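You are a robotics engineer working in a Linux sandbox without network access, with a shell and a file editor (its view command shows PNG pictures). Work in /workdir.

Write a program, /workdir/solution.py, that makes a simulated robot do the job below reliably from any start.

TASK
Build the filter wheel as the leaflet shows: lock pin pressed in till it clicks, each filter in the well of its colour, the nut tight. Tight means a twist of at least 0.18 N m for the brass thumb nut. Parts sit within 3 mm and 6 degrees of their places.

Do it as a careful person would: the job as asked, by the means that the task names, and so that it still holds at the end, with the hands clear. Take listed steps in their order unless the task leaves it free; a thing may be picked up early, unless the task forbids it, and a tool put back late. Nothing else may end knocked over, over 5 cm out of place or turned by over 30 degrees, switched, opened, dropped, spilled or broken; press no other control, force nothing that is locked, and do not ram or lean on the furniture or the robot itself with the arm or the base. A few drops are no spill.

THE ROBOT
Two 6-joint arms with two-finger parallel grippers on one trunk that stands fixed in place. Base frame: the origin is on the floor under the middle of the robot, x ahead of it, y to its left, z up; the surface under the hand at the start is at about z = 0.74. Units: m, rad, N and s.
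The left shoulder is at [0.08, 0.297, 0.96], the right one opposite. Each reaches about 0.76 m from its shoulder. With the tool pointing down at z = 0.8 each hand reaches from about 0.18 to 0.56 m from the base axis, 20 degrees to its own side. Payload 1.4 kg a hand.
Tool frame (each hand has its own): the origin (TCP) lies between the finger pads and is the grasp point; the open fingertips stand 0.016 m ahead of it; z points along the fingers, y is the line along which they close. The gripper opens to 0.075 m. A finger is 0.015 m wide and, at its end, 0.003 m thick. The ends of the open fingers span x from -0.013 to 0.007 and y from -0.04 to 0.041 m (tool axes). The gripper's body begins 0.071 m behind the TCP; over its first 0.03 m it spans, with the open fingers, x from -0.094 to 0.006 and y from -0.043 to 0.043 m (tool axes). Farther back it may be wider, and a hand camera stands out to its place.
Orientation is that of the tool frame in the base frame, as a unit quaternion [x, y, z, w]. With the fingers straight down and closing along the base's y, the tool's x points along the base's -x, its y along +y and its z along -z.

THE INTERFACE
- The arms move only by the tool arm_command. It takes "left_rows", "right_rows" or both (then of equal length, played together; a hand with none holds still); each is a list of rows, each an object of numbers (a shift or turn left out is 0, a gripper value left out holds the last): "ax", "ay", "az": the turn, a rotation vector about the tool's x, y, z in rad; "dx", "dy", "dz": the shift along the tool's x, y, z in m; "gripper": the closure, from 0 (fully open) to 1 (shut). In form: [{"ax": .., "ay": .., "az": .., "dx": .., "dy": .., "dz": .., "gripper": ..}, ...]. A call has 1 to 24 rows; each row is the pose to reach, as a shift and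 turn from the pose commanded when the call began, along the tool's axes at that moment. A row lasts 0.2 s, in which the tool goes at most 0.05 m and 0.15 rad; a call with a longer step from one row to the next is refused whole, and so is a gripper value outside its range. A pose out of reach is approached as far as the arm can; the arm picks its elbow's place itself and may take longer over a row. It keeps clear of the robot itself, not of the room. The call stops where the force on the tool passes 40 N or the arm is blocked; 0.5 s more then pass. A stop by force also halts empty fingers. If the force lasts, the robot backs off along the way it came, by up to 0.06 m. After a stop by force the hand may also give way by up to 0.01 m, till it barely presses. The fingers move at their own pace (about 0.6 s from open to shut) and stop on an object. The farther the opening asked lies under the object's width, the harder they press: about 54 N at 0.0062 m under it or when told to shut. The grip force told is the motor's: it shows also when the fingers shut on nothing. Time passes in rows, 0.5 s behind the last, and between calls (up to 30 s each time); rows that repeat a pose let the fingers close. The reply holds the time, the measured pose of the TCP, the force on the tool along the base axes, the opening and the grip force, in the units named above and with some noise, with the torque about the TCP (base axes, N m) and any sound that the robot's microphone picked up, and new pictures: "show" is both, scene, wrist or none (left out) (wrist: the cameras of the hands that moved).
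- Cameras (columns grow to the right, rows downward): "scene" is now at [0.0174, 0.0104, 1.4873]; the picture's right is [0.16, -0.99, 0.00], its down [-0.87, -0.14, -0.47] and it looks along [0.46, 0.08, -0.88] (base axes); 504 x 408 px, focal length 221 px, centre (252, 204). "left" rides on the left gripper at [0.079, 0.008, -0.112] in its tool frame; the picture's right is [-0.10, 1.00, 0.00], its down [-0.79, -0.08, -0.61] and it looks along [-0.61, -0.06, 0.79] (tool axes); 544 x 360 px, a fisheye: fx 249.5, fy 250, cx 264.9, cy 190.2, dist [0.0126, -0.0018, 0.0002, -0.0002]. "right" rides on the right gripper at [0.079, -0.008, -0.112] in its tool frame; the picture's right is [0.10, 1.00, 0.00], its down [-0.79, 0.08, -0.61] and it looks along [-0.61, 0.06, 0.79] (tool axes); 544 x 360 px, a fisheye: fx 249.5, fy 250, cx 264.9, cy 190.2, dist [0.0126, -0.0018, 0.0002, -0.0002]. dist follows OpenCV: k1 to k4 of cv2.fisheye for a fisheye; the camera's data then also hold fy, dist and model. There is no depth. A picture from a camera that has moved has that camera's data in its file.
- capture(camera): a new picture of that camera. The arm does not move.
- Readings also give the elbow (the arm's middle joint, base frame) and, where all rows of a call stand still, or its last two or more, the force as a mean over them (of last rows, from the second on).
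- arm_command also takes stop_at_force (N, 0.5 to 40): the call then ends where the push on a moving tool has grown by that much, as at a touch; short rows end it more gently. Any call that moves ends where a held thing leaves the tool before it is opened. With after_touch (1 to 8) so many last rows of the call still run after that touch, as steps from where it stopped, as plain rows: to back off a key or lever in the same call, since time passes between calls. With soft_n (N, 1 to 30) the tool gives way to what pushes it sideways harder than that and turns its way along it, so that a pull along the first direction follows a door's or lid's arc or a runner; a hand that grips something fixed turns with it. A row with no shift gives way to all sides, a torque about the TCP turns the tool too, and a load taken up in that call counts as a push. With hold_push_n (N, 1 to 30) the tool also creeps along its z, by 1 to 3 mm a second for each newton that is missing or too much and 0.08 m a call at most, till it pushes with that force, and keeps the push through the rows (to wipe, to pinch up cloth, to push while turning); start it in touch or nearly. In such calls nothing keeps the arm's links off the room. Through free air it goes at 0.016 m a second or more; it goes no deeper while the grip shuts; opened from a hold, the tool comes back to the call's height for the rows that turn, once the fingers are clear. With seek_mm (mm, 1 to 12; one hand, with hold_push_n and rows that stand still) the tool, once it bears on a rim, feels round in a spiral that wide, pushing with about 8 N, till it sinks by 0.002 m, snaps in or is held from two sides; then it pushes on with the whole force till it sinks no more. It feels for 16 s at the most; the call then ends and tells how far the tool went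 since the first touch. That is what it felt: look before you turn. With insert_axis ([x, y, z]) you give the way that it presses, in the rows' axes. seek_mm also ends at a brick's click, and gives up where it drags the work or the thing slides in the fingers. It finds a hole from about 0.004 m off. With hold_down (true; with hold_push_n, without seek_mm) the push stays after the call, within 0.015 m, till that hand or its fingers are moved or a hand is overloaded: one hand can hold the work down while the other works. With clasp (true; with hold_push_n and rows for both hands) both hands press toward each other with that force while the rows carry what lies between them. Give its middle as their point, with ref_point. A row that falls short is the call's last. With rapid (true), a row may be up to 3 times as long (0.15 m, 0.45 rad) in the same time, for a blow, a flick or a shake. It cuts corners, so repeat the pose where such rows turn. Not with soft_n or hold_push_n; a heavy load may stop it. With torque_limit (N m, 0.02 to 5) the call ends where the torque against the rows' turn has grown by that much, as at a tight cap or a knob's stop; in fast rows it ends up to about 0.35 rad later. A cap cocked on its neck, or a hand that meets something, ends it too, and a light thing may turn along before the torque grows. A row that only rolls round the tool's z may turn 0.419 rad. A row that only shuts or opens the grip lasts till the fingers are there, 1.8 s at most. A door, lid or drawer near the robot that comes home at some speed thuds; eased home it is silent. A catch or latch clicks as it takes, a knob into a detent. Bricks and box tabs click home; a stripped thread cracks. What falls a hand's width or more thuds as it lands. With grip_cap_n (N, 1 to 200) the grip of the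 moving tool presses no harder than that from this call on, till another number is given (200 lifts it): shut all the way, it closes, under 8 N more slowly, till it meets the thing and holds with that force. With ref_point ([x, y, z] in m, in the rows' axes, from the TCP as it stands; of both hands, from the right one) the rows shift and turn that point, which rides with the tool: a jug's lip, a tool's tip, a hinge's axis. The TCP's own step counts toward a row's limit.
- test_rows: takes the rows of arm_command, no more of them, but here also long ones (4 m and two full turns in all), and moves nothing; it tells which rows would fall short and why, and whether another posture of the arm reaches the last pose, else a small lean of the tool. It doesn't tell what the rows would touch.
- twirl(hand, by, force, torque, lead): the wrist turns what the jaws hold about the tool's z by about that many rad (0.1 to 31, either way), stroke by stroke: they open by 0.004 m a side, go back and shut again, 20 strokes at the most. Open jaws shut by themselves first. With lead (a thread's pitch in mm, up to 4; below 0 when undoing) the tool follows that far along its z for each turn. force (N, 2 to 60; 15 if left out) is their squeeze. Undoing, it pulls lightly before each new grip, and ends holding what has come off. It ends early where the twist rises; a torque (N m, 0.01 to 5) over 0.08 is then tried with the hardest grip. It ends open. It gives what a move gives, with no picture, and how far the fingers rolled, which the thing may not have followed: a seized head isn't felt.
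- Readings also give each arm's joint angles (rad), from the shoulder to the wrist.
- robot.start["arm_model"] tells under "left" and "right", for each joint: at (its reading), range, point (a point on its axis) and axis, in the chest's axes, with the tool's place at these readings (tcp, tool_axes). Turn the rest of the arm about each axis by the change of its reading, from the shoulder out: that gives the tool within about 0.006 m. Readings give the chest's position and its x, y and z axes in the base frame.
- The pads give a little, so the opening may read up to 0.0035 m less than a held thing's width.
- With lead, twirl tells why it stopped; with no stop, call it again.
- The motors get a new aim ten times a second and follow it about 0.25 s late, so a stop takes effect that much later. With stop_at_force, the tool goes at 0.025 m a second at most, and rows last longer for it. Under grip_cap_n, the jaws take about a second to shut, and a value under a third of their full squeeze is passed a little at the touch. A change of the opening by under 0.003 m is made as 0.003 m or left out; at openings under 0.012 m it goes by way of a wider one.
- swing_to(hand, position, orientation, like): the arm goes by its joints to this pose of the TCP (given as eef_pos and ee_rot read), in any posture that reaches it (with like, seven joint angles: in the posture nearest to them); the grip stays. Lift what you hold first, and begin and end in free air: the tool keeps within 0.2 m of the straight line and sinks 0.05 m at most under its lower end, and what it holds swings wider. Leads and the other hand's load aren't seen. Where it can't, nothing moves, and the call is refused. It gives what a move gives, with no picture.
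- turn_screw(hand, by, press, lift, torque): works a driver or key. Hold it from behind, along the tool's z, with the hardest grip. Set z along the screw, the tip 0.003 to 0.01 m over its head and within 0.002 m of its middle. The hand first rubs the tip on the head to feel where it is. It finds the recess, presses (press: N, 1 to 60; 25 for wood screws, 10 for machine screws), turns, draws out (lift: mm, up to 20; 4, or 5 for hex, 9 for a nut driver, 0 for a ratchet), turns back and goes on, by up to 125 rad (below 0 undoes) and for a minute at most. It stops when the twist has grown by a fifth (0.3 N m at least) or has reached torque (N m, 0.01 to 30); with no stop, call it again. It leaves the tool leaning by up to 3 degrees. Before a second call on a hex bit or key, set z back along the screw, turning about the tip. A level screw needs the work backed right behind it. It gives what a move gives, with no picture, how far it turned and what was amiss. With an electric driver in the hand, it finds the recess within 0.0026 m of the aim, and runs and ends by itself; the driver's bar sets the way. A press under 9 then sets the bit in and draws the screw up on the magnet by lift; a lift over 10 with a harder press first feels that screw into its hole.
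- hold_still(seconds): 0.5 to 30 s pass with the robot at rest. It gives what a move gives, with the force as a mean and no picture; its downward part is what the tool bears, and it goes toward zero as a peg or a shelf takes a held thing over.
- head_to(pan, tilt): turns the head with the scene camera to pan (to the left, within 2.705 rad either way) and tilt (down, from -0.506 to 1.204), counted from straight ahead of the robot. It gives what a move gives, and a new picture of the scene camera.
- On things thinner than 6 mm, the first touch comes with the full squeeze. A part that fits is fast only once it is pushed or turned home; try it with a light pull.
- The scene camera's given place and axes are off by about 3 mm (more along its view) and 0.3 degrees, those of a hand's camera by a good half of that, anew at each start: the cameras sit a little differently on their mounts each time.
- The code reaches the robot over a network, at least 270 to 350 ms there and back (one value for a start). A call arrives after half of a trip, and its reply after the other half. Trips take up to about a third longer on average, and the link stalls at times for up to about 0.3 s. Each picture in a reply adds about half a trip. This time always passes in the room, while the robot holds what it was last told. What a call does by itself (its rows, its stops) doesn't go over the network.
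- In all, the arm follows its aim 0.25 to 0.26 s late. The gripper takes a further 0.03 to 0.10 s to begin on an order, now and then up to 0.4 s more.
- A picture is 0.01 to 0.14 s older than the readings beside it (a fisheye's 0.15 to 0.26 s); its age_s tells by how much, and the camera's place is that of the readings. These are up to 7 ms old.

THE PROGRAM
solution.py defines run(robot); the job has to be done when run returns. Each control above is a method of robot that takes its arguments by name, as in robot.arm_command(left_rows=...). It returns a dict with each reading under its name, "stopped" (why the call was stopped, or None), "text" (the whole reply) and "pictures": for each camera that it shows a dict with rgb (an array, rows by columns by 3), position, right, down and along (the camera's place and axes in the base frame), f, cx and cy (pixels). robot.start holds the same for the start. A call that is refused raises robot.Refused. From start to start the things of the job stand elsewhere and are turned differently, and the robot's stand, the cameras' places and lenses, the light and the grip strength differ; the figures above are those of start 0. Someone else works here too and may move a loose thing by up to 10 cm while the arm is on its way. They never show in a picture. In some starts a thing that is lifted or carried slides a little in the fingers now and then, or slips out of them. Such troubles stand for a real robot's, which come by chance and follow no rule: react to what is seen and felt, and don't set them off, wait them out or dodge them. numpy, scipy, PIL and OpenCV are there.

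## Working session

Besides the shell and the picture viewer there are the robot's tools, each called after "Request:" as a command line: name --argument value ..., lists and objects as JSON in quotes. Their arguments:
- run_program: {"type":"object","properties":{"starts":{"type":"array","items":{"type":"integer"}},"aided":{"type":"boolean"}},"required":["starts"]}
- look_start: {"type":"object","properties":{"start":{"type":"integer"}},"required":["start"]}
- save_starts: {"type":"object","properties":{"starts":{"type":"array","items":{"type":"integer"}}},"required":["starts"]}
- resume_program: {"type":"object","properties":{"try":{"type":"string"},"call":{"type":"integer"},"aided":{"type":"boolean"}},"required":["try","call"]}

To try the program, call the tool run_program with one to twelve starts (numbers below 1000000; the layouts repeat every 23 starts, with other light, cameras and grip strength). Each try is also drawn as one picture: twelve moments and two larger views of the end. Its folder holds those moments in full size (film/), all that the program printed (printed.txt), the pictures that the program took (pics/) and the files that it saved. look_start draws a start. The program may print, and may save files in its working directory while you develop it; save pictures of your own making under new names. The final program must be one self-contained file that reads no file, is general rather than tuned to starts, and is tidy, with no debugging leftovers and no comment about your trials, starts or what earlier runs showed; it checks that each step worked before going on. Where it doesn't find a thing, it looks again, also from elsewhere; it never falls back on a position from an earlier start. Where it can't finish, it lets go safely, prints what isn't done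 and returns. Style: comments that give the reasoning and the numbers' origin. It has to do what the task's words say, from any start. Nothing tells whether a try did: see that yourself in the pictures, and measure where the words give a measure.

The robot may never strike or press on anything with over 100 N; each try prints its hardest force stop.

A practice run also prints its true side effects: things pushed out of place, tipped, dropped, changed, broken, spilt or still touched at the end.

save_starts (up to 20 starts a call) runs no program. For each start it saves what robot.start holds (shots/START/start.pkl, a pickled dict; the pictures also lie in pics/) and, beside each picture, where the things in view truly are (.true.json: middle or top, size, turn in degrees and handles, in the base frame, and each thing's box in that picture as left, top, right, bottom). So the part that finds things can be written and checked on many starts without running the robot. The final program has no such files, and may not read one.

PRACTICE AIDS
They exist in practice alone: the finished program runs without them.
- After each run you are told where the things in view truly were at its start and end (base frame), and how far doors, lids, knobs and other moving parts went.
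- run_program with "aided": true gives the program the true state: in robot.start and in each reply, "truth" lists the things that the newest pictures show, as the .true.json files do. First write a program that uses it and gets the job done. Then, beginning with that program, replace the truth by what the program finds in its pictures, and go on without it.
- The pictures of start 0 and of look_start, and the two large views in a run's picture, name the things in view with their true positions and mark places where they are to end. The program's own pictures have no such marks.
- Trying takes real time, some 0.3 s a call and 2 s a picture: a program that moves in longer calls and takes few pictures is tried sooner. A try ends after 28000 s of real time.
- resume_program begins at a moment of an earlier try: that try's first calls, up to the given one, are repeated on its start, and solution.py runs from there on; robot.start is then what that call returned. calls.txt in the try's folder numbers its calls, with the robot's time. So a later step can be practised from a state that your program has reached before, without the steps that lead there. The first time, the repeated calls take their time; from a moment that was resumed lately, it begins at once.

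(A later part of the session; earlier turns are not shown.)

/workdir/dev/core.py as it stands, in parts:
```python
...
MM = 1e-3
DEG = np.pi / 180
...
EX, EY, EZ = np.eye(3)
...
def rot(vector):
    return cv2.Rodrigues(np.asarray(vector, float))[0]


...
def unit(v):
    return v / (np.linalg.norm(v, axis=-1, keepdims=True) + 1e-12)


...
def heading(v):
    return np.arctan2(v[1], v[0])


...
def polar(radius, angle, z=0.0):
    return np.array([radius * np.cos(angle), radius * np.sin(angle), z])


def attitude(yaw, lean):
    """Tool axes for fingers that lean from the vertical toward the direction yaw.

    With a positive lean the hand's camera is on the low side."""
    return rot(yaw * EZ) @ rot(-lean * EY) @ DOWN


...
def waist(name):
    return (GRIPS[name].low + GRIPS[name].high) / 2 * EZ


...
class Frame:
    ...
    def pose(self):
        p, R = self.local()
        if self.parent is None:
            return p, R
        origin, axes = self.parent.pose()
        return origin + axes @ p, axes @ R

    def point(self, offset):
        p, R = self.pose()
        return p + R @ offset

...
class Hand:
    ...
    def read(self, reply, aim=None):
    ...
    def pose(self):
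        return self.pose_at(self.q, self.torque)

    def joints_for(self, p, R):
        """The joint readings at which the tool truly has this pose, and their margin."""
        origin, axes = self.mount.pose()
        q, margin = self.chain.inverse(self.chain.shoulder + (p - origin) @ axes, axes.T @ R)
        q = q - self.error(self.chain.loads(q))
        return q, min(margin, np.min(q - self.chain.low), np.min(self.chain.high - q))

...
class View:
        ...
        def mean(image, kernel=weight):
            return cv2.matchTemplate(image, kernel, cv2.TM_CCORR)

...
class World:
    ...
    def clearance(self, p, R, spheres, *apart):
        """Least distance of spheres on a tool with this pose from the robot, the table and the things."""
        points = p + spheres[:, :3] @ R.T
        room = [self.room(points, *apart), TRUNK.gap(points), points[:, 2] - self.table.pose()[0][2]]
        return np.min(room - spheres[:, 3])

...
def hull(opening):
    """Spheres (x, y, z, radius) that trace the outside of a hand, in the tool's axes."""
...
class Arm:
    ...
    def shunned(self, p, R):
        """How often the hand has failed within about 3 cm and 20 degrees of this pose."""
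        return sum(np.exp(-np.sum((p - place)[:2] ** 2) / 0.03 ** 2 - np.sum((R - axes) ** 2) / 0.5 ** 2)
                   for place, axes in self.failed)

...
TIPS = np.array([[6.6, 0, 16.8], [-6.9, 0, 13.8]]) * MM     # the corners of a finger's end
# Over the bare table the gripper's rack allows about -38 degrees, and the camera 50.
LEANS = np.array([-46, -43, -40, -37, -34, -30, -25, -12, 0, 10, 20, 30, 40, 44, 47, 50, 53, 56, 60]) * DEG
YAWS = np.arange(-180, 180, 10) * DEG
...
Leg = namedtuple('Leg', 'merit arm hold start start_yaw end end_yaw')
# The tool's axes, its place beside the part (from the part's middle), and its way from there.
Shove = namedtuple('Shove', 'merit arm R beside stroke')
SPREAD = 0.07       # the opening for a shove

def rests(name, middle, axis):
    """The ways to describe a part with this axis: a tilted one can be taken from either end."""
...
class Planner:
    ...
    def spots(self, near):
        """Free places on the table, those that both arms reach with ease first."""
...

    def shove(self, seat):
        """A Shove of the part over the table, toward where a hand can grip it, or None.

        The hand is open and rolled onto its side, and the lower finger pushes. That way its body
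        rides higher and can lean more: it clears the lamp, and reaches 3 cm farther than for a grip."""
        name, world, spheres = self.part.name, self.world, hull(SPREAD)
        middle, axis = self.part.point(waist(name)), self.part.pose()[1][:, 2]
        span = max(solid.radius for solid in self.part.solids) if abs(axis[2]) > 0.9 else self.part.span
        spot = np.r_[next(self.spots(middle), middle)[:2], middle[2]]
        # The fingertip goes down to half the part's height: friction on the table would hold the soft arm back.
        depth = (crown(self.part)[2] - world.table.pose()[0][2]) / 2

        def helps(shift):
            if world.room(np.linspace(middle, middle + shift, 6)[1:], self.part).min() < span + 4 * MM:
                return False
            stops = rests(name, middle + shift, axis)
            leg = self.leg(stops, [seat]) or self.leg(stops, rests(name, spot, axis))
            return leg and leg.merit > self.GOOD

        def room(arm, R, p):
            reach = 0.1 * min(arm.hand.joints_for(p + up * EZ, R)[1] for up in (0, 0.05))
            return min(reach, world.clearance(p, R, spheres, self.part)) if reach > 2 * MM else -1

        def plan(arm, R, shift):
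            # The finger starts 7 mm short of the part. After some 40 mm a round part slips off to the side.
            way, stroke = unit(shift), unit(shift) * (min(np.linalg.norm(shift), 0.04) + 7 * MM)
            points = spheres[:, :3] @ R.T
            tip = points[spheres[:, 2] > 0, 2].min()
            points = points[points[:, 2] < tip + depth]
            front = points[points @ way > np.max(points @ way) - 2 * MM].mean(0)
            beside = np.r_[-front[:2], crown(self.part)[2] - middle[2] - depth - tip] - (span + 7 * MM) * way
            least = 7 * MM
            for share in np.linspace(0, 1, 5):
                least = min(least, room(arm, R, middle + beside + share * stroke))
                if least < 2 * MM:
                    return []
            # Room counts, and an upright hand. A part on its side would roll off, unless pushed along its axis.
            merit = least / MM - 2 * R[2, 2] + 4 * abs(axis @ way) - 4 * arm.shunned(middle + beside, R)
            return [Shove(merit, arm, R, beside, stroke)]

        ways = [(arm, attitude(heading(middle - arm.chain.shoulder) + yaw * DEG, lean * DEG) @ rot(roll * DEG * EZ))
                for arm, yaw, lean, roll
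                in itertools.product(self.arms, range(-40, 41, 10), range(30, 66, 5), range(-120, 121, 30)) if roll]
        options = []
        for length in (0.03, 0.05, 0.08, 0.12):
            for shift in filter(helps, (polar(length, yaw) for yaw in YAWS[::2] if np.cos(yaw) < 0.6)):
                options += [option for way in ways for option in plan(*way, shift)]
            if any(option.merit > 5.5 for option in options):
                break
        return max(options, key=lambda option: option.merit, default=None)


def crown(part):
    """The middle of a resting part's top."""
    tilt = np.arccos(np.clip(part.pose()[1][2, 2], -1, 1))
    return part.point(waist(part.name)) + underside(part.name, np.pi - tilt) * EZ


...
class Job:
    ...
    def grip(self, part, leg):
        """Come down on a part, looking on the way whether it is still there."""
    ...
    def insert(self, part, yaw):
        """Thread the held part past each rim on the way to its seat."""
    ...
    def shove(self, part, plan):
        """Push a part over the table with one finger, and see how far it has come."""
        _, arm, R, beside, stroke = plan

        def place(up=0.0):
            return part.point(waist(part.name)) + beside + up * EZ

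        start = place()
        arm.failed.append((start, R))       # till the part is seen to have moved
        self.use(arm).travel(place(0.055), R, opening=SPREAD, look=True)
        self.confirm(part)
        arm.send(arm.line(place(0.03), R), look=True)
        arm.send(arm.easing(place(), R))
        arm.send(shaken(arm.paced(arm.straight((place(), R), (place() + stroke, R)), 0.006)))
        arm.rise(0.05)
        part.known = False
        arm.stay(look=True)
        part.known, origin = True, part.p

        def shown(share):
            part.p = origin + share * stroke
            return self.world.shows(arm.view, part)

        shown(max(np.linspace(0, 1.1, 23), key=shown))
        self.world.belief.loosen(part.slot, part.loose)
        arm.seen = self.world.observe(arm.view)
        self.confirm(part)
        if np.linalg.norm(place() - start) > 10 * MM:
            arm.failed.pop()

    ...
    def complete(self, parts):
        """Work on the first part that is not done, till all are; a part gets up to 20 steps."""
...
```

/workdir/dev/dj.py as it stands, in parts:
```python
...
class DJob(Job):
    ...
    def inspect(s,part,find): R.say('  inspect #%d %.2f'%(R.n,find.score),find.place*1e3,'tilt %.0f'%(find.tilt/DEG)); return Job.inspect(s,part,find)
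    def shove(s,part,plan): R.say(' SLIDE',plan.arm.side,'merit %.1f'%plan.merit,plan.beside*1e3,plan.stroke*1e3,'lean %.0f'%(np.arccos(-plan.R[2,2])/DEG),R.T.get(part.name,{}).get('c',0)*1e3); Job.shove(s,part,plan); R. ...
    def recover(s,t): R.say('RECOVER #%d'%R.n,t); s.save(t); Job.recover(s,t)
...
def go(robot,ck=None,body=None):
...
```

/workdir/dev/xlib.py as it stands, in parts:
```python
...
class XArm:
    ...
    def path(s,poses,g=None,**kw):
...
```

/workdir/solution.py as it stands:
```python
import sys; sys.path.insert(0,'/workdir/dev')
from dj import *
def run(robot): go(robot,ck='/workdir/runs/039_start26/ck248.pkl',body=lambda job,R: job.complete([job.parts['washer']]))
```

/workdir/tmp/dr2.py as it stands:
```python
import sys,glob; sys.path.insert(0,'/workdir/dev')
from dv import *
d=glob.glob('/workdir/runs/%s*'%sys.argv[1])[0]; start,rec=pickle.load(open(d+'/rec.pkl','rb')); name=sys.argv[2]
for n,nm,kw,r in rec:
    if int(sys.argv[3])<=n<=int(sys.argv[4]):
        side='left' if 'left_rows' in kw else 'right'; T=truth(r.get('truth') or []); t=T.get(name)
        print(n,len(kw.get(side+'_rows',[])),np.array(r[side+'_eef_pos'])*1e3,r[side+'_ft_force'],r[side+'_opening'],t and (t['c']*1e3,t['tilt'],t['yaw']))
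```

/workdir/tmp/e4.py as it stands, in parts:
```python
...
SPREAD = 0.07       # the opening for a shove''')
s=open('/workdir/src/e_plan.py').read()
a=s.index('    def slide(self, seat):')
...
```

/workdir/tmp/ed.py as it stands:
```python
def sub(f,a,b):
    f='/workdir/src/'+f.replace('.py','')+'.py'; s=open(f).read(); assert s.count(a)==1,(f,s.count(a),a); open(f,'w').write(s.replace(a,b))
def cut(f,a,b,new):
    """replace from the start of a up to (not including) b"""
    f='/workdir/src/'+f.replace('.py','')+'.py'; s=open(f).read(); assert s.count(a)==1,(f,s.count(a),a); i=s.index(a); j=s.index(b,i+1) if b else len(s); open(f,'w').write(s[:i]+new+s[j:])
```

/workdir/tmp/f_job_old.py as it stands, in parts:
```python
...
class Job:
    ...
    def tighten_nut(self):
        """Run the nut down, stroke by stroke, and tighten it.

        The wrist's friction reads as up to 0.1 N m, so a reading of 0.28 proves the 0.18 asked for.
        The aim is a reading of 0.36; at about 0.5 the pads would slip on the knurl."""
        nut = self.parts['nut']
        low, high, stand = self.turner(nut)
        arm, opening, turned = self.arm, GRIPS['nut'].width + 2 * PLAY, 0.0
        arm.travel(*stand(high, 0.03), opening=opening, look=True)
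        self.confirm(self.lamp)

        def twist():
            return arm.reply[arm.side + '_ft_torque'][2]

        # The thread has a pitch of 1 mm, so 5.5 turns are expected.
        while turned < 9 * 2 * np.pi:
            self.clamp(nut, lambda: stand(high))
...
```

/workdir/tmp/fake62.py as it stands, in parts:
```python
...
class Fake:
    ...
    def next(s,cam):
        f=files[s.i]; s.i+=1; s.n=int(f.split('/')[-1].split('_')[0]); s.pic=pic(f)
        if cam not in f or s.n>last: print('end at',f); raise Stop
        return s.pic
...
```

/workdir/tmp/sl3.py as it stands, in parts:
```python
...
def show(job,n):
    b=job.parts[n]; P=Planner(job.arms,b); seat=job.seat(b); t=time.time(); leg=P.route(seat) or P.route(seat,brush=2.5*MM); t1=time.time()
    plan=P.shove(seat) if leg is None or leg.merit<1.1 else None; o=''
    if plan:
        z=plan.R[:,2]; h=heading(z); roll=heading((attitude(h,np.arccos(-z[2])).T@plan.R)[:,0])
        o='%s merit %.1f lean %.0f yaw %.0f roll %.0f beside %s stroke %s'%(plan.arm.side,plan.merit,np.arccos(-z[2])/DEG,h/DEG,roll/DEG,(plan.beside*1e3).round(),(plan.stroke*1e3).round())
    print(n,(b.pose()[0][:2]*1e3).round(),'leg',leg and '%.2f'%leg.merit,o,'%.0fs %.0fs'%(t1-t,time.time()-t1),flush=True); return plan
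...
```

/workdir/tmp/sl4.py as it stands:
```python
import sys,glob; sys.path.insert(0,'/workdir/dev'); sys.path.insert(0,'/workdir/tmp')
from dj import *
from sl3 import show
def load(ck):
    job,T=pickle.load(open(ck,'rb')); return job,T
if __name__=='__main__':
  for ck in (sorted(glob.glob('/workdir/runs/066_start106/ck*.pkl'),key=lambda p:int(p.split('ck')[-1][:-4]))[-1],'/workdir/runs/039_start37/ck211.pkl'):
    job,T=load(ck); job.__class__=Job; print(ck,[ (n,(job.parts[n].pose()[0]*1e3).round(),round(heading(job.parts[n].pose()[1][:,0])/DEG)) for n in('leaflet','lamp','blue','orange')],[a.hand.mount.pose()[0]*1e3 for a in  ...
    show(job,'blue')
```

```bash
cd /workdir; cp tmp/sol_065.py solution.py; ./L 068 | grep -v -E "above|lower"; python tmp/dr2.py 068 washer 250 285 | cut -c1-150; grep -n -i -B3 -A3 "stop" runs/065_start92/calls.txt | head -30; head -5 runs/065_start92/calls.txt; ls runs/065_start92
```

```text
STEP washer #248 err [ 2. -0.  1.]
 SLIDE right merit 5.7 [11.73 36.73 41.35] [ -8.16 -46.29   0.  ] lean 60 [ 757. -159.  745.]
  slid #259 [ 2.6 -2.5  1. ] [ 762. -190.  745.] 0 shows 0.86
STEP washer #259 err [ 3. -3.  1.]
 SLIDE right merit 3.4 [23.49 35.09 41.57] [-23.5 -40.7   0. ] lean 65 [ 762. -190.  745.]
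  slid #267 [ 2.3 -2.2  1. ] [ 754. -205.  745.] 0 shows 0.83
STEP washer #267 err [ 2. -2.  1.]
 SLIDE right merit 5.6 [32.29 25.64 41.56] [-28.34 -23.78   0.  ] lean 65 [ 754. -205.  745.]
  slid #275 [ 2.2 -2.3  1. ] [ 744. -212.  745.] 0 shows 0.83
STEP washer #275 err [ 2. -2.  1.]
 SLIDE right merit 6.0 [23.64 34.68 40.82] [-18.5  -32.04   0.  ] lean 55 [ 744. -212.  745.]
  slid #283 [ 1.4 -2.5  1. ] [ 740. -227.  745.] 0 shows 0.86
STEP washer #283 err [ 1. -3.  1.]
 grip right merit 1.1 tilt 0>0 to [0.53 0.07 0.83]
  confirm #287 washer 0.64 shows 0.51 [ 0.9 -2.   1. ]
  held #290 lean 50 open 34.7 agr 0.75 err [ 1.1 -3.   1.1] tilt 1 true 0
  seated washer True 0.50 #301 bel [ 0.4  0.1 -0.3] t0 true [ 0.   0.2 -0. ] t0 agr 0.75 lamp 0.81
  seated washer True 0.58 #305 bel [-0.2 -0.2 -0.2] t0 true [ 0.   0.2 -0. ] t0 agr 0.88 lamp 0.89
END ok done 12 calls 306 real 357 | tur [0.1 0.2 0. ] t0 pin [-0.5  0.1 -0.5] t0 pur [ 0.1  0.8 -0.2] t0 blu [ 0.5  0.  -0.2] t0 gre [ 0.5  0.4 -0.2] t0 yel [-0.   0.6 -0.2] t0 ora [-0.5  0.4 -0.2] t0
250 24 [242.5 504.  994.6] [0.5, 0.1, -0.1] 0.0486 (array([ 757., -159.,  745.]), 0, -62.0)
251 2 [229.6 507.  997. ] [0.8, 0.3, 0.1] 0.0486 (array([ 757., -159.,  745.]), 0, -62.0)
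252 24 [ 672.3 -392.2  854.7] [-2.9, 1.0, -0.3] 0.07 (array([ 757., -159.,  745.]), 0, -62.0)
253 13 [ 772.4 -124.4  861.9] [-4.0, -0.6, 1.2] 0.07 (array([ 757., -159.,  745.]), 0, -62.0)
254 6 [ 773.3 -123.8  847.7] [-0.3, 0.1, 1.3] 0.07 (array([ 757., -159.,  745.]), 0, -62.0)
255 7 [ 772.4 -123.5  818.6] [-1.6, 0.1, 0.3] 0.07 (array([ 757., -159.,  745.]), 0, -62.0)
256 15 [ 771.2 -121.7  782.7] [0.6, 0.3, -0.1] 0.07 (array([ 757., -159.,  745.]), 0, -62.0)
257 12 [ 762.7 -165.8  781.4] [2.1, 0.2, -0.6] 0.07 (array([ 762., -190.,  745.]), 0, -50.0)
258 6 [ 762.8 -165.4  825.6] [2.9, 0.2, -1.7] 0.07 (array([ 762., -190.,  745.]), 0, -50.0)
259 3 [ 762.7 -165.3  825.3] [1.1, 0.6, -0.4] 0.07 (array([ 762., -190.,  745.]), 0, -50.0)
260 5 [ 761.8 -165.3  849.4] [-0.1, 0.2, -0.3] 0.07 (array([ 762., -190.,  745.]), 0, -50.0)
261 6 [ 790.6 -158.2  863.4] [-6.7, -1.8, 1.1] 0.07 (array([ 762., -190.,  745.]), 0, -50.0)
262 6 [ 790.3 -158.   846.2] [-3.7, -0.8, 0.3] 0.07 (array([ 762., -190.,  745.]), 0, -50.0)
263 7 [ 788.4 -157.5  819. ] [-1.3, -0.1, 0.0] 0.07 (array([ 762., -190.,  745.]), 0, -50.0)
264 14 [ 789.  -155.6  788. ] [-1.1, 0.6, 0.2] 0.07 (array([ 762., -190.,  745.]), 0, -50.0)
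265 12 [ 768.3 -194.   791. ] [2.1, 0.1, 0.4] 0.07 (array([ 754., -205.,  745.]), 0, -51.0)
266 7 [ 767.9 -193.2  835. ] [-0.1, 0.2, -1.3] 0.07 (array([ 754., -205.,  745.]), 0, -51.0)
267 3 [ 767.9 -193.2  834.9] [1.1, 1.1, -0.9] 0.07 (array([ 754., -205.,  745.]), 0, -51.0)
268 4 [ 768.3 -192.7  853.7] [1.0, 1.5, -0.8] 0.07 (array([ 754., -205.,  745.]), 0, -51.0)
269 4 [ 789.6 -182.8  861.9] [-3.1, -1.5, 0.2] 0.07 (array([ 754., -205.,  745.]), 0, -51.0)
270 6 [ 790.2 -182.7  842.2] [-1.3, -0.2, -0.3] 0.07 (array([ 754., -205.,  745.]), 0, -51.0)
271 7 [ 790.3 -181.5  818.8] [-1.6, -0.7, 1.7] 0.07 (array([ 754., -205.,  745.]), 0, -51.0)
272 15 [ 789.5 -179.7  785.1] [-2.5, -0.7, -0.3] 0.07 (array([ 754., -205.,  745.]), 0, -51.0)
273 11 [ 763.1 -202.5  789.4] [-3.7, 0.6, 0.9] 0.07 (array([ 745., -212.,  745.]), 0, -52.0)
274 7 [ 763.5 -202.3  835.3] [2.0, 1.0, 0.3] 0.07 (array([ 744., -212.,  745.]), 0, -52.0)
275 3 [ 763.4 -202.5  834.9] [1.4, 0.5, -2.0] 0.07 (array([ 744., -212.,  745.]), 0, -52.0)
276 4 [ 763.6 -202.2  853.9] [1.7, 0.8, -0.5] 0.07 (array([ 744., -212.,  745.]), 0, -52.0)
277 7 [ 771.7 -180.7  862.4] [-2.6, -0.9, 0.2] 0.07 (array([ 744., -212.,  745.]), 0, -52.0)
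278 6 [ 772.1 -180.3  845.7] [-0.7, -0.2, 0.7] 0.07 (array([ 744., -212.,  745.]), 0, -52.0)
279 7 [ 772.3 -179.2  821.5] [-0.4, 0.0, 1.2] 0.07 (array([ 744., -212.,  745.]), 0, -52.0)
280 14 [ 770.6 -178.2  782.8] [1.0, 0.8, 0.4] 0.07 (array([ 744., -212.,  745.]), 0, -52.0)
281 11 [ 755.5 -209.8  789.5] [0.4, -0.2, 0.7] 0.07 (array([ 740., -226.,  745.]), 0, -51.0)
282 7 [ 755.2 -208.9  832.3] [0.6, 0.1, -0.3] 0.07 (array([ 740., -227.,  745.]), 0, -51.0)
283 3 [ 755.3 -209.   832.5] [0.1, -0.1, 0.2] 0.07 (array([ 740., -227.,  745.]), 0, -51.0)
284 4 [ 754.1 -208.2  849.6] [-0.5, 0.2, 0.3] 0.07 (array([ 740., -227.,  745.]), 0, -51.0)
285 24 [ 736.  -228.2  840.6] [-1.1, 0.8, 0.7] 0.0459 (array([ 740., -227.,  745.]), 0, -51.0)
1 3.9 s arm_command
2 7.9 s arm_command
3 9.2 s head_to
4 24.1 s arm_command
5 26.1 s arm_command
calls.txt
film
film.png
pics
printed.txt
solution.py
```

```bash
cd /workdir/tmp; cat > sl7.py <<'EOF'
from sl4 import *
FACES=unit(np.array([[1,0,0],[-1,0,.895]]))
def explore(job,name,openings,yaws,leans,rolls,dirs,length=.03,gap=.007):
    W=job.world; part=job.parts[name]; top=crown(part); middle=part.point(waist(name)); span=max(s.radius for s in part.solids)
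    depth=(top[2]-W.table.pose()[0][2])/2
    for op in openings:
      sph=hull(op)
      for d in dirs:
        res=[]; way=polar(1,d*DEG)
        for arm,yaw,lean,roll in itertools.product(job.arms,yaws,leans,rolls):
            R=attitude(heading(top-arm.chain.shoulder)+yaw*DEG,lean*DEG)@rot(roll*DEG*EZ)
            sq=unit(FACES@R.T*[1,1,0])@way
            if sq.max()<.9: continue
            pts=sph[:,:3]@R.T; tip=pts[sph[:,2]>0,2].min(); pts=pts[pts[:,2]<tip+depth]
            front=pts[pts@way>np.max(pts@way)-2*MM].mean(0); beside=np.r_[-front[:2],top[2]-middle[2]-depth-tip]-(span+gap)*way
            r=[]
            for k in(0,1,.5):
                p=middle+beside+k*(length+gap)*way; reach=.1*min(arm.hand.joints_for(p+u*EZ,R)[1] for u in(0,.05))
                r.append((reach,W.clearance(p,R,sph,part) if reach>0 else -1))
                if min(r[-1])<0: break
            r=np.min(r,0); res.append((min(r)*1e3,arm.side,yaw,lean,roll,int(sq.argmax()),round(sq.max(),2),(r*1e3).round(1)))
        res.sort(key=lambda x:-x[0]); print('opening',op,'dir',d,'n>2:',sum(r[0]>2 for r in res),'n>4:',sum(r[0]>4 for r in res),*[r[1:] for r in res[:2] if r[0]>0])
if __name__=='__main__':
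    job,T=load('/workdir/runs/039_start26/ck248.pkl'); t=time.time(); print(heading(crown(job.parts['washer'])-job.arms[1].chain.shoulder)/DEG)
    explore(job,'washer',(0,.035,.07),range(-50,51,10),range(40,70,5),range(-120,121,30),(100,120,140,160,-80,-100,-120,-140)); print(time.time()-t)
    job,T=load('/workdir/runs/066_start106/ck182.pkl')
    explore(job,'blue',(.035,.07),range(-50,51,10),range(40,70,5),range(-120,121,30),(80,100,120,140,-80,-100)); print(time.time()-t)
EOF
OMP_NUM_THREADS=1 timeout 560 python sl7.py | sed 's/np.float64//g; s/array//g'
```

```text
11.400359123695752
opening 0 dir 100 n>2: 19 n>4: 18 ('right', -20, 50, 90, 0, (0.95), ([8.4, 4.8])) ('right', -20, 60, 90, 0, (0.95), ([27.8,  4.8]))
opening 0 dir 120 n>2: 3 n>4: 3 ('right', 0, 60, 90, 0, (0.95), ([8.3, 4.8])) ('right', -10, 60, 60, 0, (0.98), ([9.9, 4.8]))
opening 0 dir 140 n>2: 0 n>4: 0
opening 0 dir 160 n>2: 0 n>4: 0
opening 0 dir -80 n>2: 15 n>4: 12 ('right', 10, 50, -90, 0, (0.98), ([9.1, 4.8])) ('right', 20, 50, -90, 0, (0.93), ([8.2, 4.8]))
opening 0 dir -100 n>2: 3 n>4: 3 ('right', 0, 60, -60, 0, (1.0), ([5.2, 4.8])) ('right', 10, 60, -60, 0, (0.96), ([9.4, 4.8]))
opening 0 dir -120 n>2: 0 n>4: 0
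opening 0 dir -140 n>2: 0 n>4: 0
opening 0.035 dir 100 n>2: 22 n>4: 20 ('right', -20, 60, 60, 0, (1.0), ([12. ,  4.8])) ('right', -10, 60, 60, 0, (0.99), ([13.4,  4.8]))
opening 0.035 dir 120 n>2: 2 n>4: 0 ('right', 0, 65, 60, 0, (1.0), ([3.8, 4.8])) ('right', 0, 60, 90, 0, (0.95), ([2. , 4.8]))
opening 0.035 dir 140 n>2: 0 n>4: 0
opening 0.035 dir 160 n>2: 0 n>4: 0
opening 0.035 dir -80 n>2: 17 n>4: 13 ('right', 0, 60, -60, 0, (0.97), ([7.4, 4.8])) ('right', 10, 60, -60, 0, (1.0), ([12.7,  4.8]))
opening 0.035 dir -100 n>2: 1 n>4: 0 ('right', 10, 65, -60, 0, (0.95), ([2.1, 4.8])) ('right', 10, 60, -60, 0, (0.96), ([1.2, 4.8]))
opening 0.035 dir -120 n>2: 0 n>4: 0
opening 0.035 dir -140 n>2: 0 n>4: 0
opening 0.07 dir 100 n>2: 20 n>4: 13 ('right', -20, 65, 90, 0, (0.95), ([17.7,  4.8])) ('right', -10, 65, 90, 0, (0.99), ([20.5,  4.8]))
opening 0.07 dir 120 n>2: 0 n>4: 0 ('right', 0, 65, 60, 0, (1.0), ([0. , 4.8]))
opening 0.07 dir 140 n>2: 0 n>4: 0
opening 0.07 dir 160 n>2: 0 n>4: 0
opening 0.07 dir -80 n>2: 14 n>4: 8 ('right', -20, 65, 90, 1, (0.94), ([7.2, 4.8])) ('right', -20, 60, 90, 1, (0.94), ([5.8, 4.8]))
opening 0.07 dir -100 n>2: 0 n>4: 0
opening 0.07 dir -120 n>2: 0 n>4: 0
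opening 0.07 dir -140 n>2: 0 n>4: 0
5.59387731552124
opening 0.035 dir 80 n>2: 6 n>4: 4 ('right', 10, 50, -60, 1, (1.0), ([7.6, 7.6])) ('right', 30, 55, -60, 1, (0.96), ([11.7,  5.8]))
opening 0.035 dir 100 n>2: 7 n>4: 4 ('right', 20, 50, -60, 1, (0.97), ([9.3, 7.6])) ('right', 0, 45, 90, 0, (0.96), ([5.9, 7.6]))
opening 0.035 dir 120 n>2: 4 n>4: 1 ('right', 10, 50, 90, 0, (0.99), ([5.1, 7.6])) ('right', 0, 45, 90, 0, (1.0), ([3.7, 5.2]))
opening 0.035 dir 140 n>2: 0 n>4: 0 ('right', 10, 55, 90, 0, (0.97), ([1.3, 2.7])) ('right', 0, 50, 90, 0, (0.92), ([5.7, 0.5]))
opening 0.035 dir -80 n>2: 8 n>4: 2 ('left', -30, 55, 60, 1, (0.96), ([7. , 7.6])) ('left', -20, 55, 60, 1, (0.99), ([16.2,  6.3]))
opening 0.035 dir -100 n>2: 8 n>4: 7 ('left', -10, 50, 60, 1, (0.92), ([7.9, 7.6])) ('left', 0, 50, -90, 0, (0.96), ([17.4,  5.7]))
opening 0.07 dir 80 n>2: 7 n>4: 3 ('left', -10, 65, 60, 0, (0.98), ([18.8,  4.5])) ('right', 20, 55, -60, 1, (0.99), ([9.2, 4.4]))
opening 0.07 dir 100 n>2: 9 n>4: 3 ('right', 20, 55, -60, 1, (0.97), ([13.6,  6.7])) ('right', 10, 55, -60, 1, (0.92), ([18.1,  5.8]))
opening 0.07 dir 120 n>2: 6 n>4: 4 ('right', 10, 55, 90, 0, (0.99), ([8.1, 7.6])) ('right', -10, 55, 90, 0, (0.97), ([23.7,  5.4]))
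opening 0.07 dir 140 n>2: 3 n>4: 1 ('right', 10, 60, 90, 0, (0.97), ([5.6, 6.9])) ('right', 0, 55, 90, 0, (0.92), ([3.8, 7.6]))
opening 0.07 dir -80 n>2: 11 n>4: 7 ('right', 10, 55, -60, 0, (0.99), ([6. , 5.8])) ('left', -20, 60, 30, 1, (0.98), ([8.2, 4.8]))
opening 0.07 dir -100 n>2: 10 n>4: 4 ('left', -10, 50, -120, 0, (0.99), ([7.9, 6.5])) ('left', -10, 55, 60, 1, (0.92), ([14. ,  5.8]))
10.419909000396729
```

```bash
cd /workdir; cat > tmp/e6.py <<'EOF'
import sys; sys.path.insert(0,'/workdir/tmp')
from ed import *
sub('e_plan','''# The tool's axes, its place beside the part (from the part's middle), and its way from there.
Shove = namedtuple('Shove', 'merit arm R beside stroke')
SPREAD = 0.07       # the opening for a shove''','''# The tool's axes and opening, its place beside the part (from the part's middle), and its way from there.
Shove = namedtuple('Shove', 'merit arm R opening beside stroke')''')
sub('e_plan','''# Over the bare table the gripper's rack''','''FLANKS = np.array([[1, 0, 0], [-1, 0, 0.895]])      # the normals of its two narrow sides
# Over the bare table the gripper's rack''')
s=open('/workdir/src/e_plan.py').read()
a=s.index('    def shove(self, seat):'); b=s.index('def crown(part):')
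s=s[:a]+'''    def shove(self, seat):
        """A Shove of the part over the table, toward where a hand can grip it, or None.

        The hand is rolled onto its side, and its lower finger pushes. That way it can lean more and
        reaches 3 cm farther than for a grip. Opened, it also rides high enough to clear the lamp."""
        part, world, hulls = self.part, self.world, {opening: hull(opening) for opening in (0, 0.035, 0.07)}
        middle, axis = part.point(waist(part.name)), part.pose()[1][:, 2]
        span = max(solid.radius for solid in part.solids) if abs(axis[2]) > 0.9 else part.span
        spot = np.r_[next(self.spots(middle), middle)[:2], middle[2]]
        # The fingertip goes down to half the part's height: friction on the table would hold the soft arm back.
        depth = (crown(part)[2] - world.table.pose()[0][2]) / 2

        def helps(shift):
            if world.room(np.linspace(middle, middle + shift, 6)[1:], part).min() < span + 4 * MM:
                return False
            stops = rests(part.name, middle + shift, axis)
            leg = self.leg(stops, [seat]) or self.leg(stops, rests(part.name, spot, axis))
            return leg and leg.merit > self.GOOD

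        def plan(arm, R, opening, way):
            points = hulls[opening][:, :3] @ R.T
            tip = points[hulls[opening][:, 2] > 0, 2].min()
            points = points[points[:, 2] < tip + depth]
            front = points[points @ way > np.max(points @ way) - 2 * MM].mean(0)
            # The finger starts 7 mm short of the part, and ends before a round part slips off to the side.
            beside = np.r_[-front[:2], crown(part)[2] - depth - tip - middle[2]] - (span + 7 * MM) * way
            stroke, room = 40 * MM * way, 7 * MM
            for p in np.linspace(middle + beside, middle + beside + stroke, 4):
                room = min(room, *(0.1 * arm.hand.joints_for(p + up * EZ, R)[1] for up in (0, 0.05)))
                room = min(room, world.clearance(p, R, hulls[opening], part)) if room > 2 * MM else room
                if room <= 2 * MM:
                    return None
            # Room counts, and an upright hand. A part on its side would roll off, unless pushed along its axis.
            merit = room / MM - 2 * R[2, 2] + 4 * abs(axis @ way) - 4 * arm.shunned(middle + beside, R)
            return Shove(merit, arm, R, opening, beside, stroke)

        hands = [(arm, attitude(heading(middle - arm.chain.shoulder) + yaw * DEG, lean * DEG) @ rot(roll * DEG * EZ))
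                 for arm, yaw, lean, roll
                 in itertools.product(self.arms, range(-40, 41, 10), range(30, 66, 5), range(-120, 121, 30)) if roll]
        options = []
        for way in (polar(1, yaw) for yaw in YAWS if np.cos(yaw) < 0.6):
            # The part goes where the finger's side faces, so that has to be within 23 degrees of the way.
            plans = [plan(arm, R, opening, way) for arm, R in hands for opening in hulls
                     if np.max(unit(FLANKS @ R.T * [1, 1, 0]) @ way) > 0.92]
            best = max(filter(None, plans), key=lambda option: option.merit, default=None)
            strokes = best and next((count for count in range(1, 5) if helps(count * 33 * MM * way)), None)
            options += [best._replace(merit=best.merit - strokes)] if strokes else []
        return max(options, key=lambda option: option.merit, default=None)


'''+s[b:]
open('/workdir/src/e_plan.py','w').write(s)
sub('f_job','_, arm, R, beside, stroke = plan','_, arm, R, opening, beside, stroke = plan')
sub('f_job','opening=SPREAD','opening=opening')
EOF
python tmp/e6.py; ./build.sh; awk 'length>120' dev/core.py
sed -i "s/o='%s merit %.1f lean/o='%s open %d merit %.1f lean/; s/%(plan.arm.side,plan.merit,/%(plan.arm.side,plan.opening*1e3,plan.merit,/" tmp/sl3.py
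sed -i "s/R.say(' SLIDE',plan.arm.side,/R.say(' SLIDE',plan.arm.side,plan.opening,/" dev/dj.py
cd tmp; (OMP_NUM_THREADS=1 python sl4.py > o1.txt 2>&1 &) ; OMP_NUM_THREADS=1 timeout 560 python sl3.py; grep leg o1.txt
```

```text
washer [ 757. -159.] leg None right open 0 merit 3.6 lean 60 yaw 1 roll 60 beside [ 13. -23.  13.] stroke [-26.  31.   0.] 1s 41s
washer [ 770. -159.] leg None  1s 34s
washer [ 785. -159.] leg None  1s 25s
washer [ 800. -159.] leg None  1s 14s
blue [671.  -1.] leg None right open 35 merit 7.3 lean 50 yaw 36 roll -60 beside [  5. -37.  27.] stroke [ 7. 39.  0.] 2s 41s
blue [671.  10.] leg 0.89 right open 35 merit 7.3 lean 50 yaw 47 roll -60 beside [ 19. -34.  27.] stroke [-14.  38.   0.] 18s 41s
blue [671. -15.] leg None right open 35 merit 7.4 lean 45 yaw 25 roll 90 beside [  9. -27.  26.] stroke [-7. 39.  0.] 2s 46s
blue [650.   0.] leg 1.04 left open 70 merit 4.9 lean 60 yaw -57 roll 30 beside [ 33. -16.  30.] stroke [ 0. 40.  0.] 19s 38s
blue [630.   0.] leg None  2s 30s
blue [620.  20.] leg None  2s 27s
blue [700.   0.] leg None left open 35 merit 6.3 lean 50 yaw -15 roll -90 beside [11. 27. 26.] stroke [-14. -38.   0.] 2s 37s
blue [720.   0.] leg None right open 70 merit 5.6 lean 65 yaw 24 roll 90 beside [ 16. -25.  41.] stroke [-14.  38.   0.] 1s 33s
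blue [678.  10.] leg None  1s 24s
blue [671.  18.] leg None  1s 24s
blue [670.   0.] leg None right open 35 merit 7.3 lean 50 yaw 46 roll -60 beside [ 15. -35.  27.] stroke [-7. 39.  0.] 2s 38s
blue [662.   3.] leg None right open 35 merit 7.3 lean 50 yaw 37 roll 90 beside [ 12. -27.  26.] stroke [-14.  38.   0.] 2s 37s
```

```bash
cd /workdir; cat > solution.py <<'EOF'
import sys; sys.path.insert(0,'/workdir/dev')
from dj import *
def run(robot): go(robot,ck='/workdir/runs/039_start26/ck248.pkl',body=lambda job,R: job.complete([job.parts['washer']]))
EOF
```

```text
(no output)
```

Request:
resume_program --try "039_start26" --call 248 --aided true

```text
start 26: the program ran to its end; ended at 1279 s after 75 calls; force stops 0; side effects: none; picture: runs/069_start26/film.png
truly, at the start (base frame, m): filter viewer lamp middle [0.529, 0.069, 0.792], turned -84.0 degrees; opal diffuser middle [0.463, 0.498, 0.746], turned -121.0 degrees; brass collar middle [0.421, 0.294, 0.747], turned 22.0 degrees; filter turret middle [0.581, 0.322, 0.757], turned 103.0 degrees; red filter cell middle [0.41, -0.203, 0.748], turned -71.0 degrees; orange filter cell middle [0.567, -0.267, 0.748], turned 70.0 degrees; yellow filter cell middle [0.396, -0.015, 0.748], turned 12.0 degrees; green filter cell middle [0.467, -0.371, 0.748], turned -11.0 degrees; blue filter cell middle [0.682, -0.007, 0.748], turned 61.0 degrees; purple filter cell middle [0.533, -0.177, 0.748], turned 178.0 degrees; keeper ring middle [0.448, -0.105, 0.747], turned -89.0 degrees; thick washer middle [0.757, -0.159, 0.745], turned -62.0 degrees; brass thumb nut middle [0.675, -0.098, 0.747], turned -96.0 degrees; lock pin middle [0.384, 0.157, 0.747], turned -121.0 degrees; pin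 holder middle [0.425, 0.425, 0.75], turned -90.0 degrees
truly, at the end (base frame, m): filter viewer lamp middle [0.529, 0.069, 0.792], turned -84.0 degrees; filter turret middle [0.53, 0.061, 0.809], turned -84.0 degrees; red filter cell middle [0.477, 0.065, 0.804], turned -51.0 degrees; orange filter cell middle [0.508, 0.024, 0.804], turned 110.0 degrees; yellow filter cell middle [0.56, 0.029, 0.804], turned 22.0 degrees; green filter cell middle [0.581, 0.076, 0.804], turned 28.0 degrees; blue filter cell middle [0.55, 0.118, 0.804], turned 90.0 degrees; purple filter cell middle [0.499, 0.113, 0.804], turned -152.0 degrees; keeper ring middle [0.529, 0.072, 0.819], turned -69.0 degrees; thick washer middle [0.529, 0.071, 0.832], turned -5.0 degrees; brass thumb nut middle [0.675, -0.098, 0.747], turned -96.0 degrees; lock pin middle [0.538, -0.016, 0.798], turned 150.0 degrees; pin holder middle [0.425, 0.425, 0.75], turned -90.0 degrees; leaflet middle [0.837, 0.141, 0.873], turned -87.0 degrees
ok 12
```

```bash
cd /workdir; cp tmp/sol_065.py solution.py; ./L 069 | grep -v -E "above|lower"; python tmp/dr2.py 069 washer 250 300 | cut -c1-150
```

```text
STEP washer #248 err [ 2. -0.  1.]
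 SLIDE right 0 merit 1.8 [-7.85 27.58 13.57] [ -6.95 -39.39   0.  ] lean 60 [ 757. -159.  745.]
  slid #259 [ 2.1 -0.9  1. ] [ 761. -187.  745.] 0 shows 0.83
STEP washer #259 err [ 2. -1.  1.]
 SLIDE right 0 merit 0.9 [ 4.1  25.61 13.6 ] [-13.68 -37.59   0.  ] lean 60 [ 761. -187.  745.]
  slid #267 [ 1.7 -1.7  1. ] [ 756. -202.  745.] 0 shows 0.83
STEP washer #267 err [ 2. -2.  1.]
 SLIDE right 0 merit 3.8 [-1.69 27.52 13.62] [-13.68 -37.59   0.  ] lean 60 [ 756. -202.  745.]
  slid #275 [ 1.2 -1.8  1. ] [ 755. -232.  745.] 0 shows 0.85
STEP washer #275 err [ 1. -2.  1.]
 SLIDE right 0 merit 4.0 [ 5.11 26.12 14.6 ] [-13.68 -37.59   0.  ] lean 55 [ 755. -232.  745.]
  slid #283 [ 1.9 -1.6  1. ] [ 750. -251.  745.] 0 shows 0.82
STEP washer #283 err [ 2. -2.  1.]
 SLIDE right 0 merit 4.9 [ 2.19 28.16 13.65] [-20.   -34.64   0.  ] lean 60 [ 750. -251.  745.]
  slid #291 [ 2.8 -1.8  1. ] [ 745. -280.  745.] 0 shows 0.84
STEP washer #291 err [ 3. -2.  1.]
 SLIDE right 0 merit 5.2 [ 2.41 29.79 13.25] [-13.68 -37.59   0.  ] lean 50 [ 745. -280.  745.]
  slid #299 [ 2.  -3.1  1.1] [ 744. -310.  745.] 0 shows 0.87
STEP washer #299 err [ 2. -3.  1.]
 grip right merit 1.1 tilt 0>0 to [0.53 0.07 0.83]
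  confirm #303 washer 0.68 shows 0.54 [ 1.6 -3.2  1.1]
  held #306 lean 50 open 33.7 agr 0.67 err [ 1.2 -2.9  1.1] tilt 0 true 0
  seated washer True 0.55 #318 bel [ 0.1 -0.2 -0.5] t0 true [ 0.   0.2 -0. ] t0 agr 0.79 lamp 0.81
  seated washer True 0.58 #322 bel [-0.3 -0.3 -0.3] t0 true [ 0.   0.2 -0. ] t0 agr 0.87 lamp 0.88
END ok done 12 calls 323 real 600 | tur [0.1 0.2 0. ] t0 pin [-0.5  0.1 -0.5] t0 pur [ 0.1  0.8 -0.2] t0 blu [ 0.5  0.  -0.2] t0 gre [ 0.5  0.4 -0.2] t0 yel [-0.   0.6 -0.2] t0 ora [-0.5  0.4 -0.2] t0
250 24 [242.5 504.3 994.4] [2.0, 1.5, 1.4] 0.0486 (array([ 757., -159.,  745.]), 0, -62.0)
251 2 [229.5 507.2 997.5] [0.2, -0.1, -0.3] 0.0486 (array([ 757., -159.,  745.]), 0, -62.0)
252 24 [ 722.8 -280.4  847.7] [-3.5, 0.1, -0.1] 0.0 (array([ 757., -159.,  745.]), 0, -62.0)
253 7 [ 753.4 -131.9  848.9] [-7.6, -2.6, 1.2] 0.0 (array([ 757., -159.,  745.]), 0, -62.0)
254 8 [ 754.  -131.1  817.8] [-1.0, -0.6, 0.1] 0.0 (array([ 757., -159.,  745.]), 0, -62.0)
255 7 [ 752.8 -131.2  790.2] [-1.8, -0.8, 0.0] 0.0 (array([ 757., -159.,  745.]), 0, -62.0)
256 15 [ 753.4 -130.2  759.7] [0.4, 0.3, 0.2] 0.0 (array([ 757., -159.,  745.]), 0, -62.0)
257 11 [ 745.1 -168.7  755.5] [-0.8, -0.8, -0.3] 0.0 (array([ 761., -187.,  745.]), 0, -60.0)
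258 6 [ 745.1 -169.2  799.5] [-3.2, -1.0, -0.5] 0.0 (array([ 761., -187.,  745.]), 0, -60.0)
259 3 [ 744.7 -167.8  800.1] [1.2, 0.0, -0.7] 0.0 (array([ 761., -187.,  745.]), 0, -60.0)
260 5 [ 745.1 -167.7  825.4] [1.1, 0.5, -1.4] 0.0 (array([ 761., -187.,  745.]), 0, -60.0)
261 6 [ 769.2 -161.7  834.4] [-3.7, -1.1, 0.3] 0.0 (array([ 761., -187.,  745.]), 0, -60.0)
262 6 [ 768.8 -160.9  816.7] [-1.8, -0.3, -0.2] 0.0 (array([ 761., -187.,  745.]), 0, -60.0)
263 7 [ 769.  -161.8  790.1] [-1.4, -0.2, -0.2] 0.0 (array([ 761., -187.,  745.]), 0, -60.0)
264 14 [ 769.  -162.9  757.6] [-2.2, 0.9, 0.4] 0.0 (array([ 761., -187.,  745.]), 0, -60.0)
265 11 [ 758.3 -199.4  761.2] [0.1, -0.4, -0.5] 0.0 (array([ 756., -202.,  745.]), 0, -63.0)
266 7 [ 758.5 -199.1  806.4] [1.0, 0.1, -1.6] 0.0 (array([ 756., -202.,  745.]), 0, -63.0)
267 3 [ 758.3 -198.6  807.2] [1.3, 1.0, -1.2] 0.0 (array([ 756., -202.,  745.]), 0, -63.0)
268 4 [ 757.8 -197.7  824.2] [-4.3, -0.5, 0.0] 0.0 (array([ 756., -202.,  745.]), 0, -63.0)
269 7 [ 759.8 -176.9  835.6] [3.2, 1.2, -0.4] 0.0 (array([ 756., -202.,  745.]), 0, -63.0)
270 6 [ 759.8 -176.6  816.2] [0.6, -0.3, 0.2] 0.0 (array([ 756., -202.,  745.]), 0, -63.0)
271 7 [ 758.7 -175.2  789.6] [-1.8, -0.6, 0.4] 0.0 (array([ 756., -202.,  745.]), 0, -63.0)
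272 14 [ 757.9 -172.5  755.5] [-5.2, -1.7, 0.6] 0.0 (array([ 756., -202.,  745.]), 0, -63.0)
273 11 [ 743.9 -210.5  753.3] [-6.1, -0.6, 1.7] 0.0 (array([ 755., -232.,  745.]), 0, -60.0)
274 6 [ 743.4 -209.5  796.8] [3.8, 0.6, -0.7] 0.0 (array([ 755., -232.,  745.]), 0, -60.0)
275 3 [ 743.8 -210.4  797.2] [1.4, 0.3, -0.5] 0.0 (array([ 755., -232.,  745.]), 0, -60.0)
276 5 [ 743.1 -209.6  824.1] [3.0, -0.1, -0.5] 0.0 (array([ 755., -232.,  745.]), 0, -60.0)
277 6 [ 763.1 -205.7  835.6] [-3.2, -0.8, 0.2] 0.0 (array([ 755., -232.,  745.]), 0, -60.0)
278 6 [ 763.8 -206.1  819.9] [-0.1, -0.3, 1.7] 0.0 (array([ 755., -232.,  745.]), 0, -60.0)
279 7 [ 764.2 -207.3  792.7] [-1.0, 0.2, 0.3] 0.0 (array([ 755., -232.,  745.]), 0, -60.0)
280 15 [ 763.  -208.5  755.9] [-1.8, 0.1, 0.3] 0.0 (array([ 755., -232.,  745.]), 0, -60.0)
281 11 [ 753.2 -245.   762.3] [0.6, 0.3, 0.1] 0.0 (array([ 750., -251.,  745.]), 0, -64.0)
282 7 [ 753.1 -244.2  807.1] [1.7, 0.1, 0.1] 0.0 (array([ 750., -251.,  745.]), 0, -64.0)
283 3 [ 753.1 -244.2  807.1] [1.8, -0.1, -0.8] 0.0 (array([ 750., -251.,  745.]), 0, -64.0)
284 4 [ 751.4 -244.   822.6] [-0.4, -0.5, -1.1] 0.0 (array([ 750., -251.,  745.]), 0, -64.0)
285 11 [ 757.6 -225.8  833.2] [0.3, -0.4, -0.1] 0.0 (array([ 750., -251.,  745.]), 0, -64.0)
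286 6 [ 758.3 -225.4  818.4] [0.5, 0.2, 1.3] 0.0 (array([ 750., -251.,  745.]), 0, -64.0)
287 7 [ 757.2 -224.   790.6] [-1.1, 0.8, 0.4] 0.0 (array([ 750., -251.,  745.]), 0, -64.0)
288 14 [ 755.5 -222.5  754.5] [0.5, -0.3, 0.5] 0.0 (array([ 750., -251.,  745.]), 0, -64.0)
289 11 [ 735.4 -257.8  753.6] [0.4, 0.7, 0.2] 0.0 (array([ 745., -280.,  745.]), 0, -54.0)
290 6 [ 735.8 -257.   798.9] [0.6, 0.0, 0.2] 0.0 (array([ 745., -280.,  745.]), 0, -54.0)
291 3 [ 735.8 -257.6  799.5] [0.7, -0.1, 0.0] 0.0 (array([ 745., -280.,  745.]), 0, -54.0)
292 5 [ 735.1 -257.2  823.3] [1.0, 0.4, -0.5] 0.0 (array([ 745., -280.,  745.]), 0, -54.0)
293 13 [ 752.5 -252.4  833.8] [-0.5, -0.3, -0.2] 0.0 (array([ 745., -280.,  745.]), 0, -54.0)
294 6 [ 753.8 -251.7  818.4] [0.1, -0.3, 0.2] 0.0 (array([ 745., -280.,  745.]), 0, -54.0)
295 7 [ 752.5 -252.2  790.6] [-1.7, -0.5, 0.5] 0.0 (array([ 745., -280.,  745.]), 0, -54.0)
296 15 [ 751.7 -253.6  755.9] [-2.5, -0.5, 0.8] 0.0 (array([ 745., -280.,  745.]), 0, -54.0)
297 11 [ 737.9 -289.9  754.3] [-1.5, -0.2, 0.6] 0.0 (array([ 744., -310.,  745.]), 0, -46.0)
298 6 [ 738.8 -289.7  800. ] [1.1, 0.5, -1.2] 0.0 (array([ 744., -310.,  745.]), 0, -46.0)
299 3 [ 738.7 -289.6  799.9] [1.5, 0.2, -0.4] 0.0 (array([ 744., -310.,  745.]), 0, -46.0)
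300 6 [ 738.5 -290.1  840.8] [4.8, 0.5, -2.2] 0.0 (array([ 744., -310.,  745.]), 0, -46.0)
```

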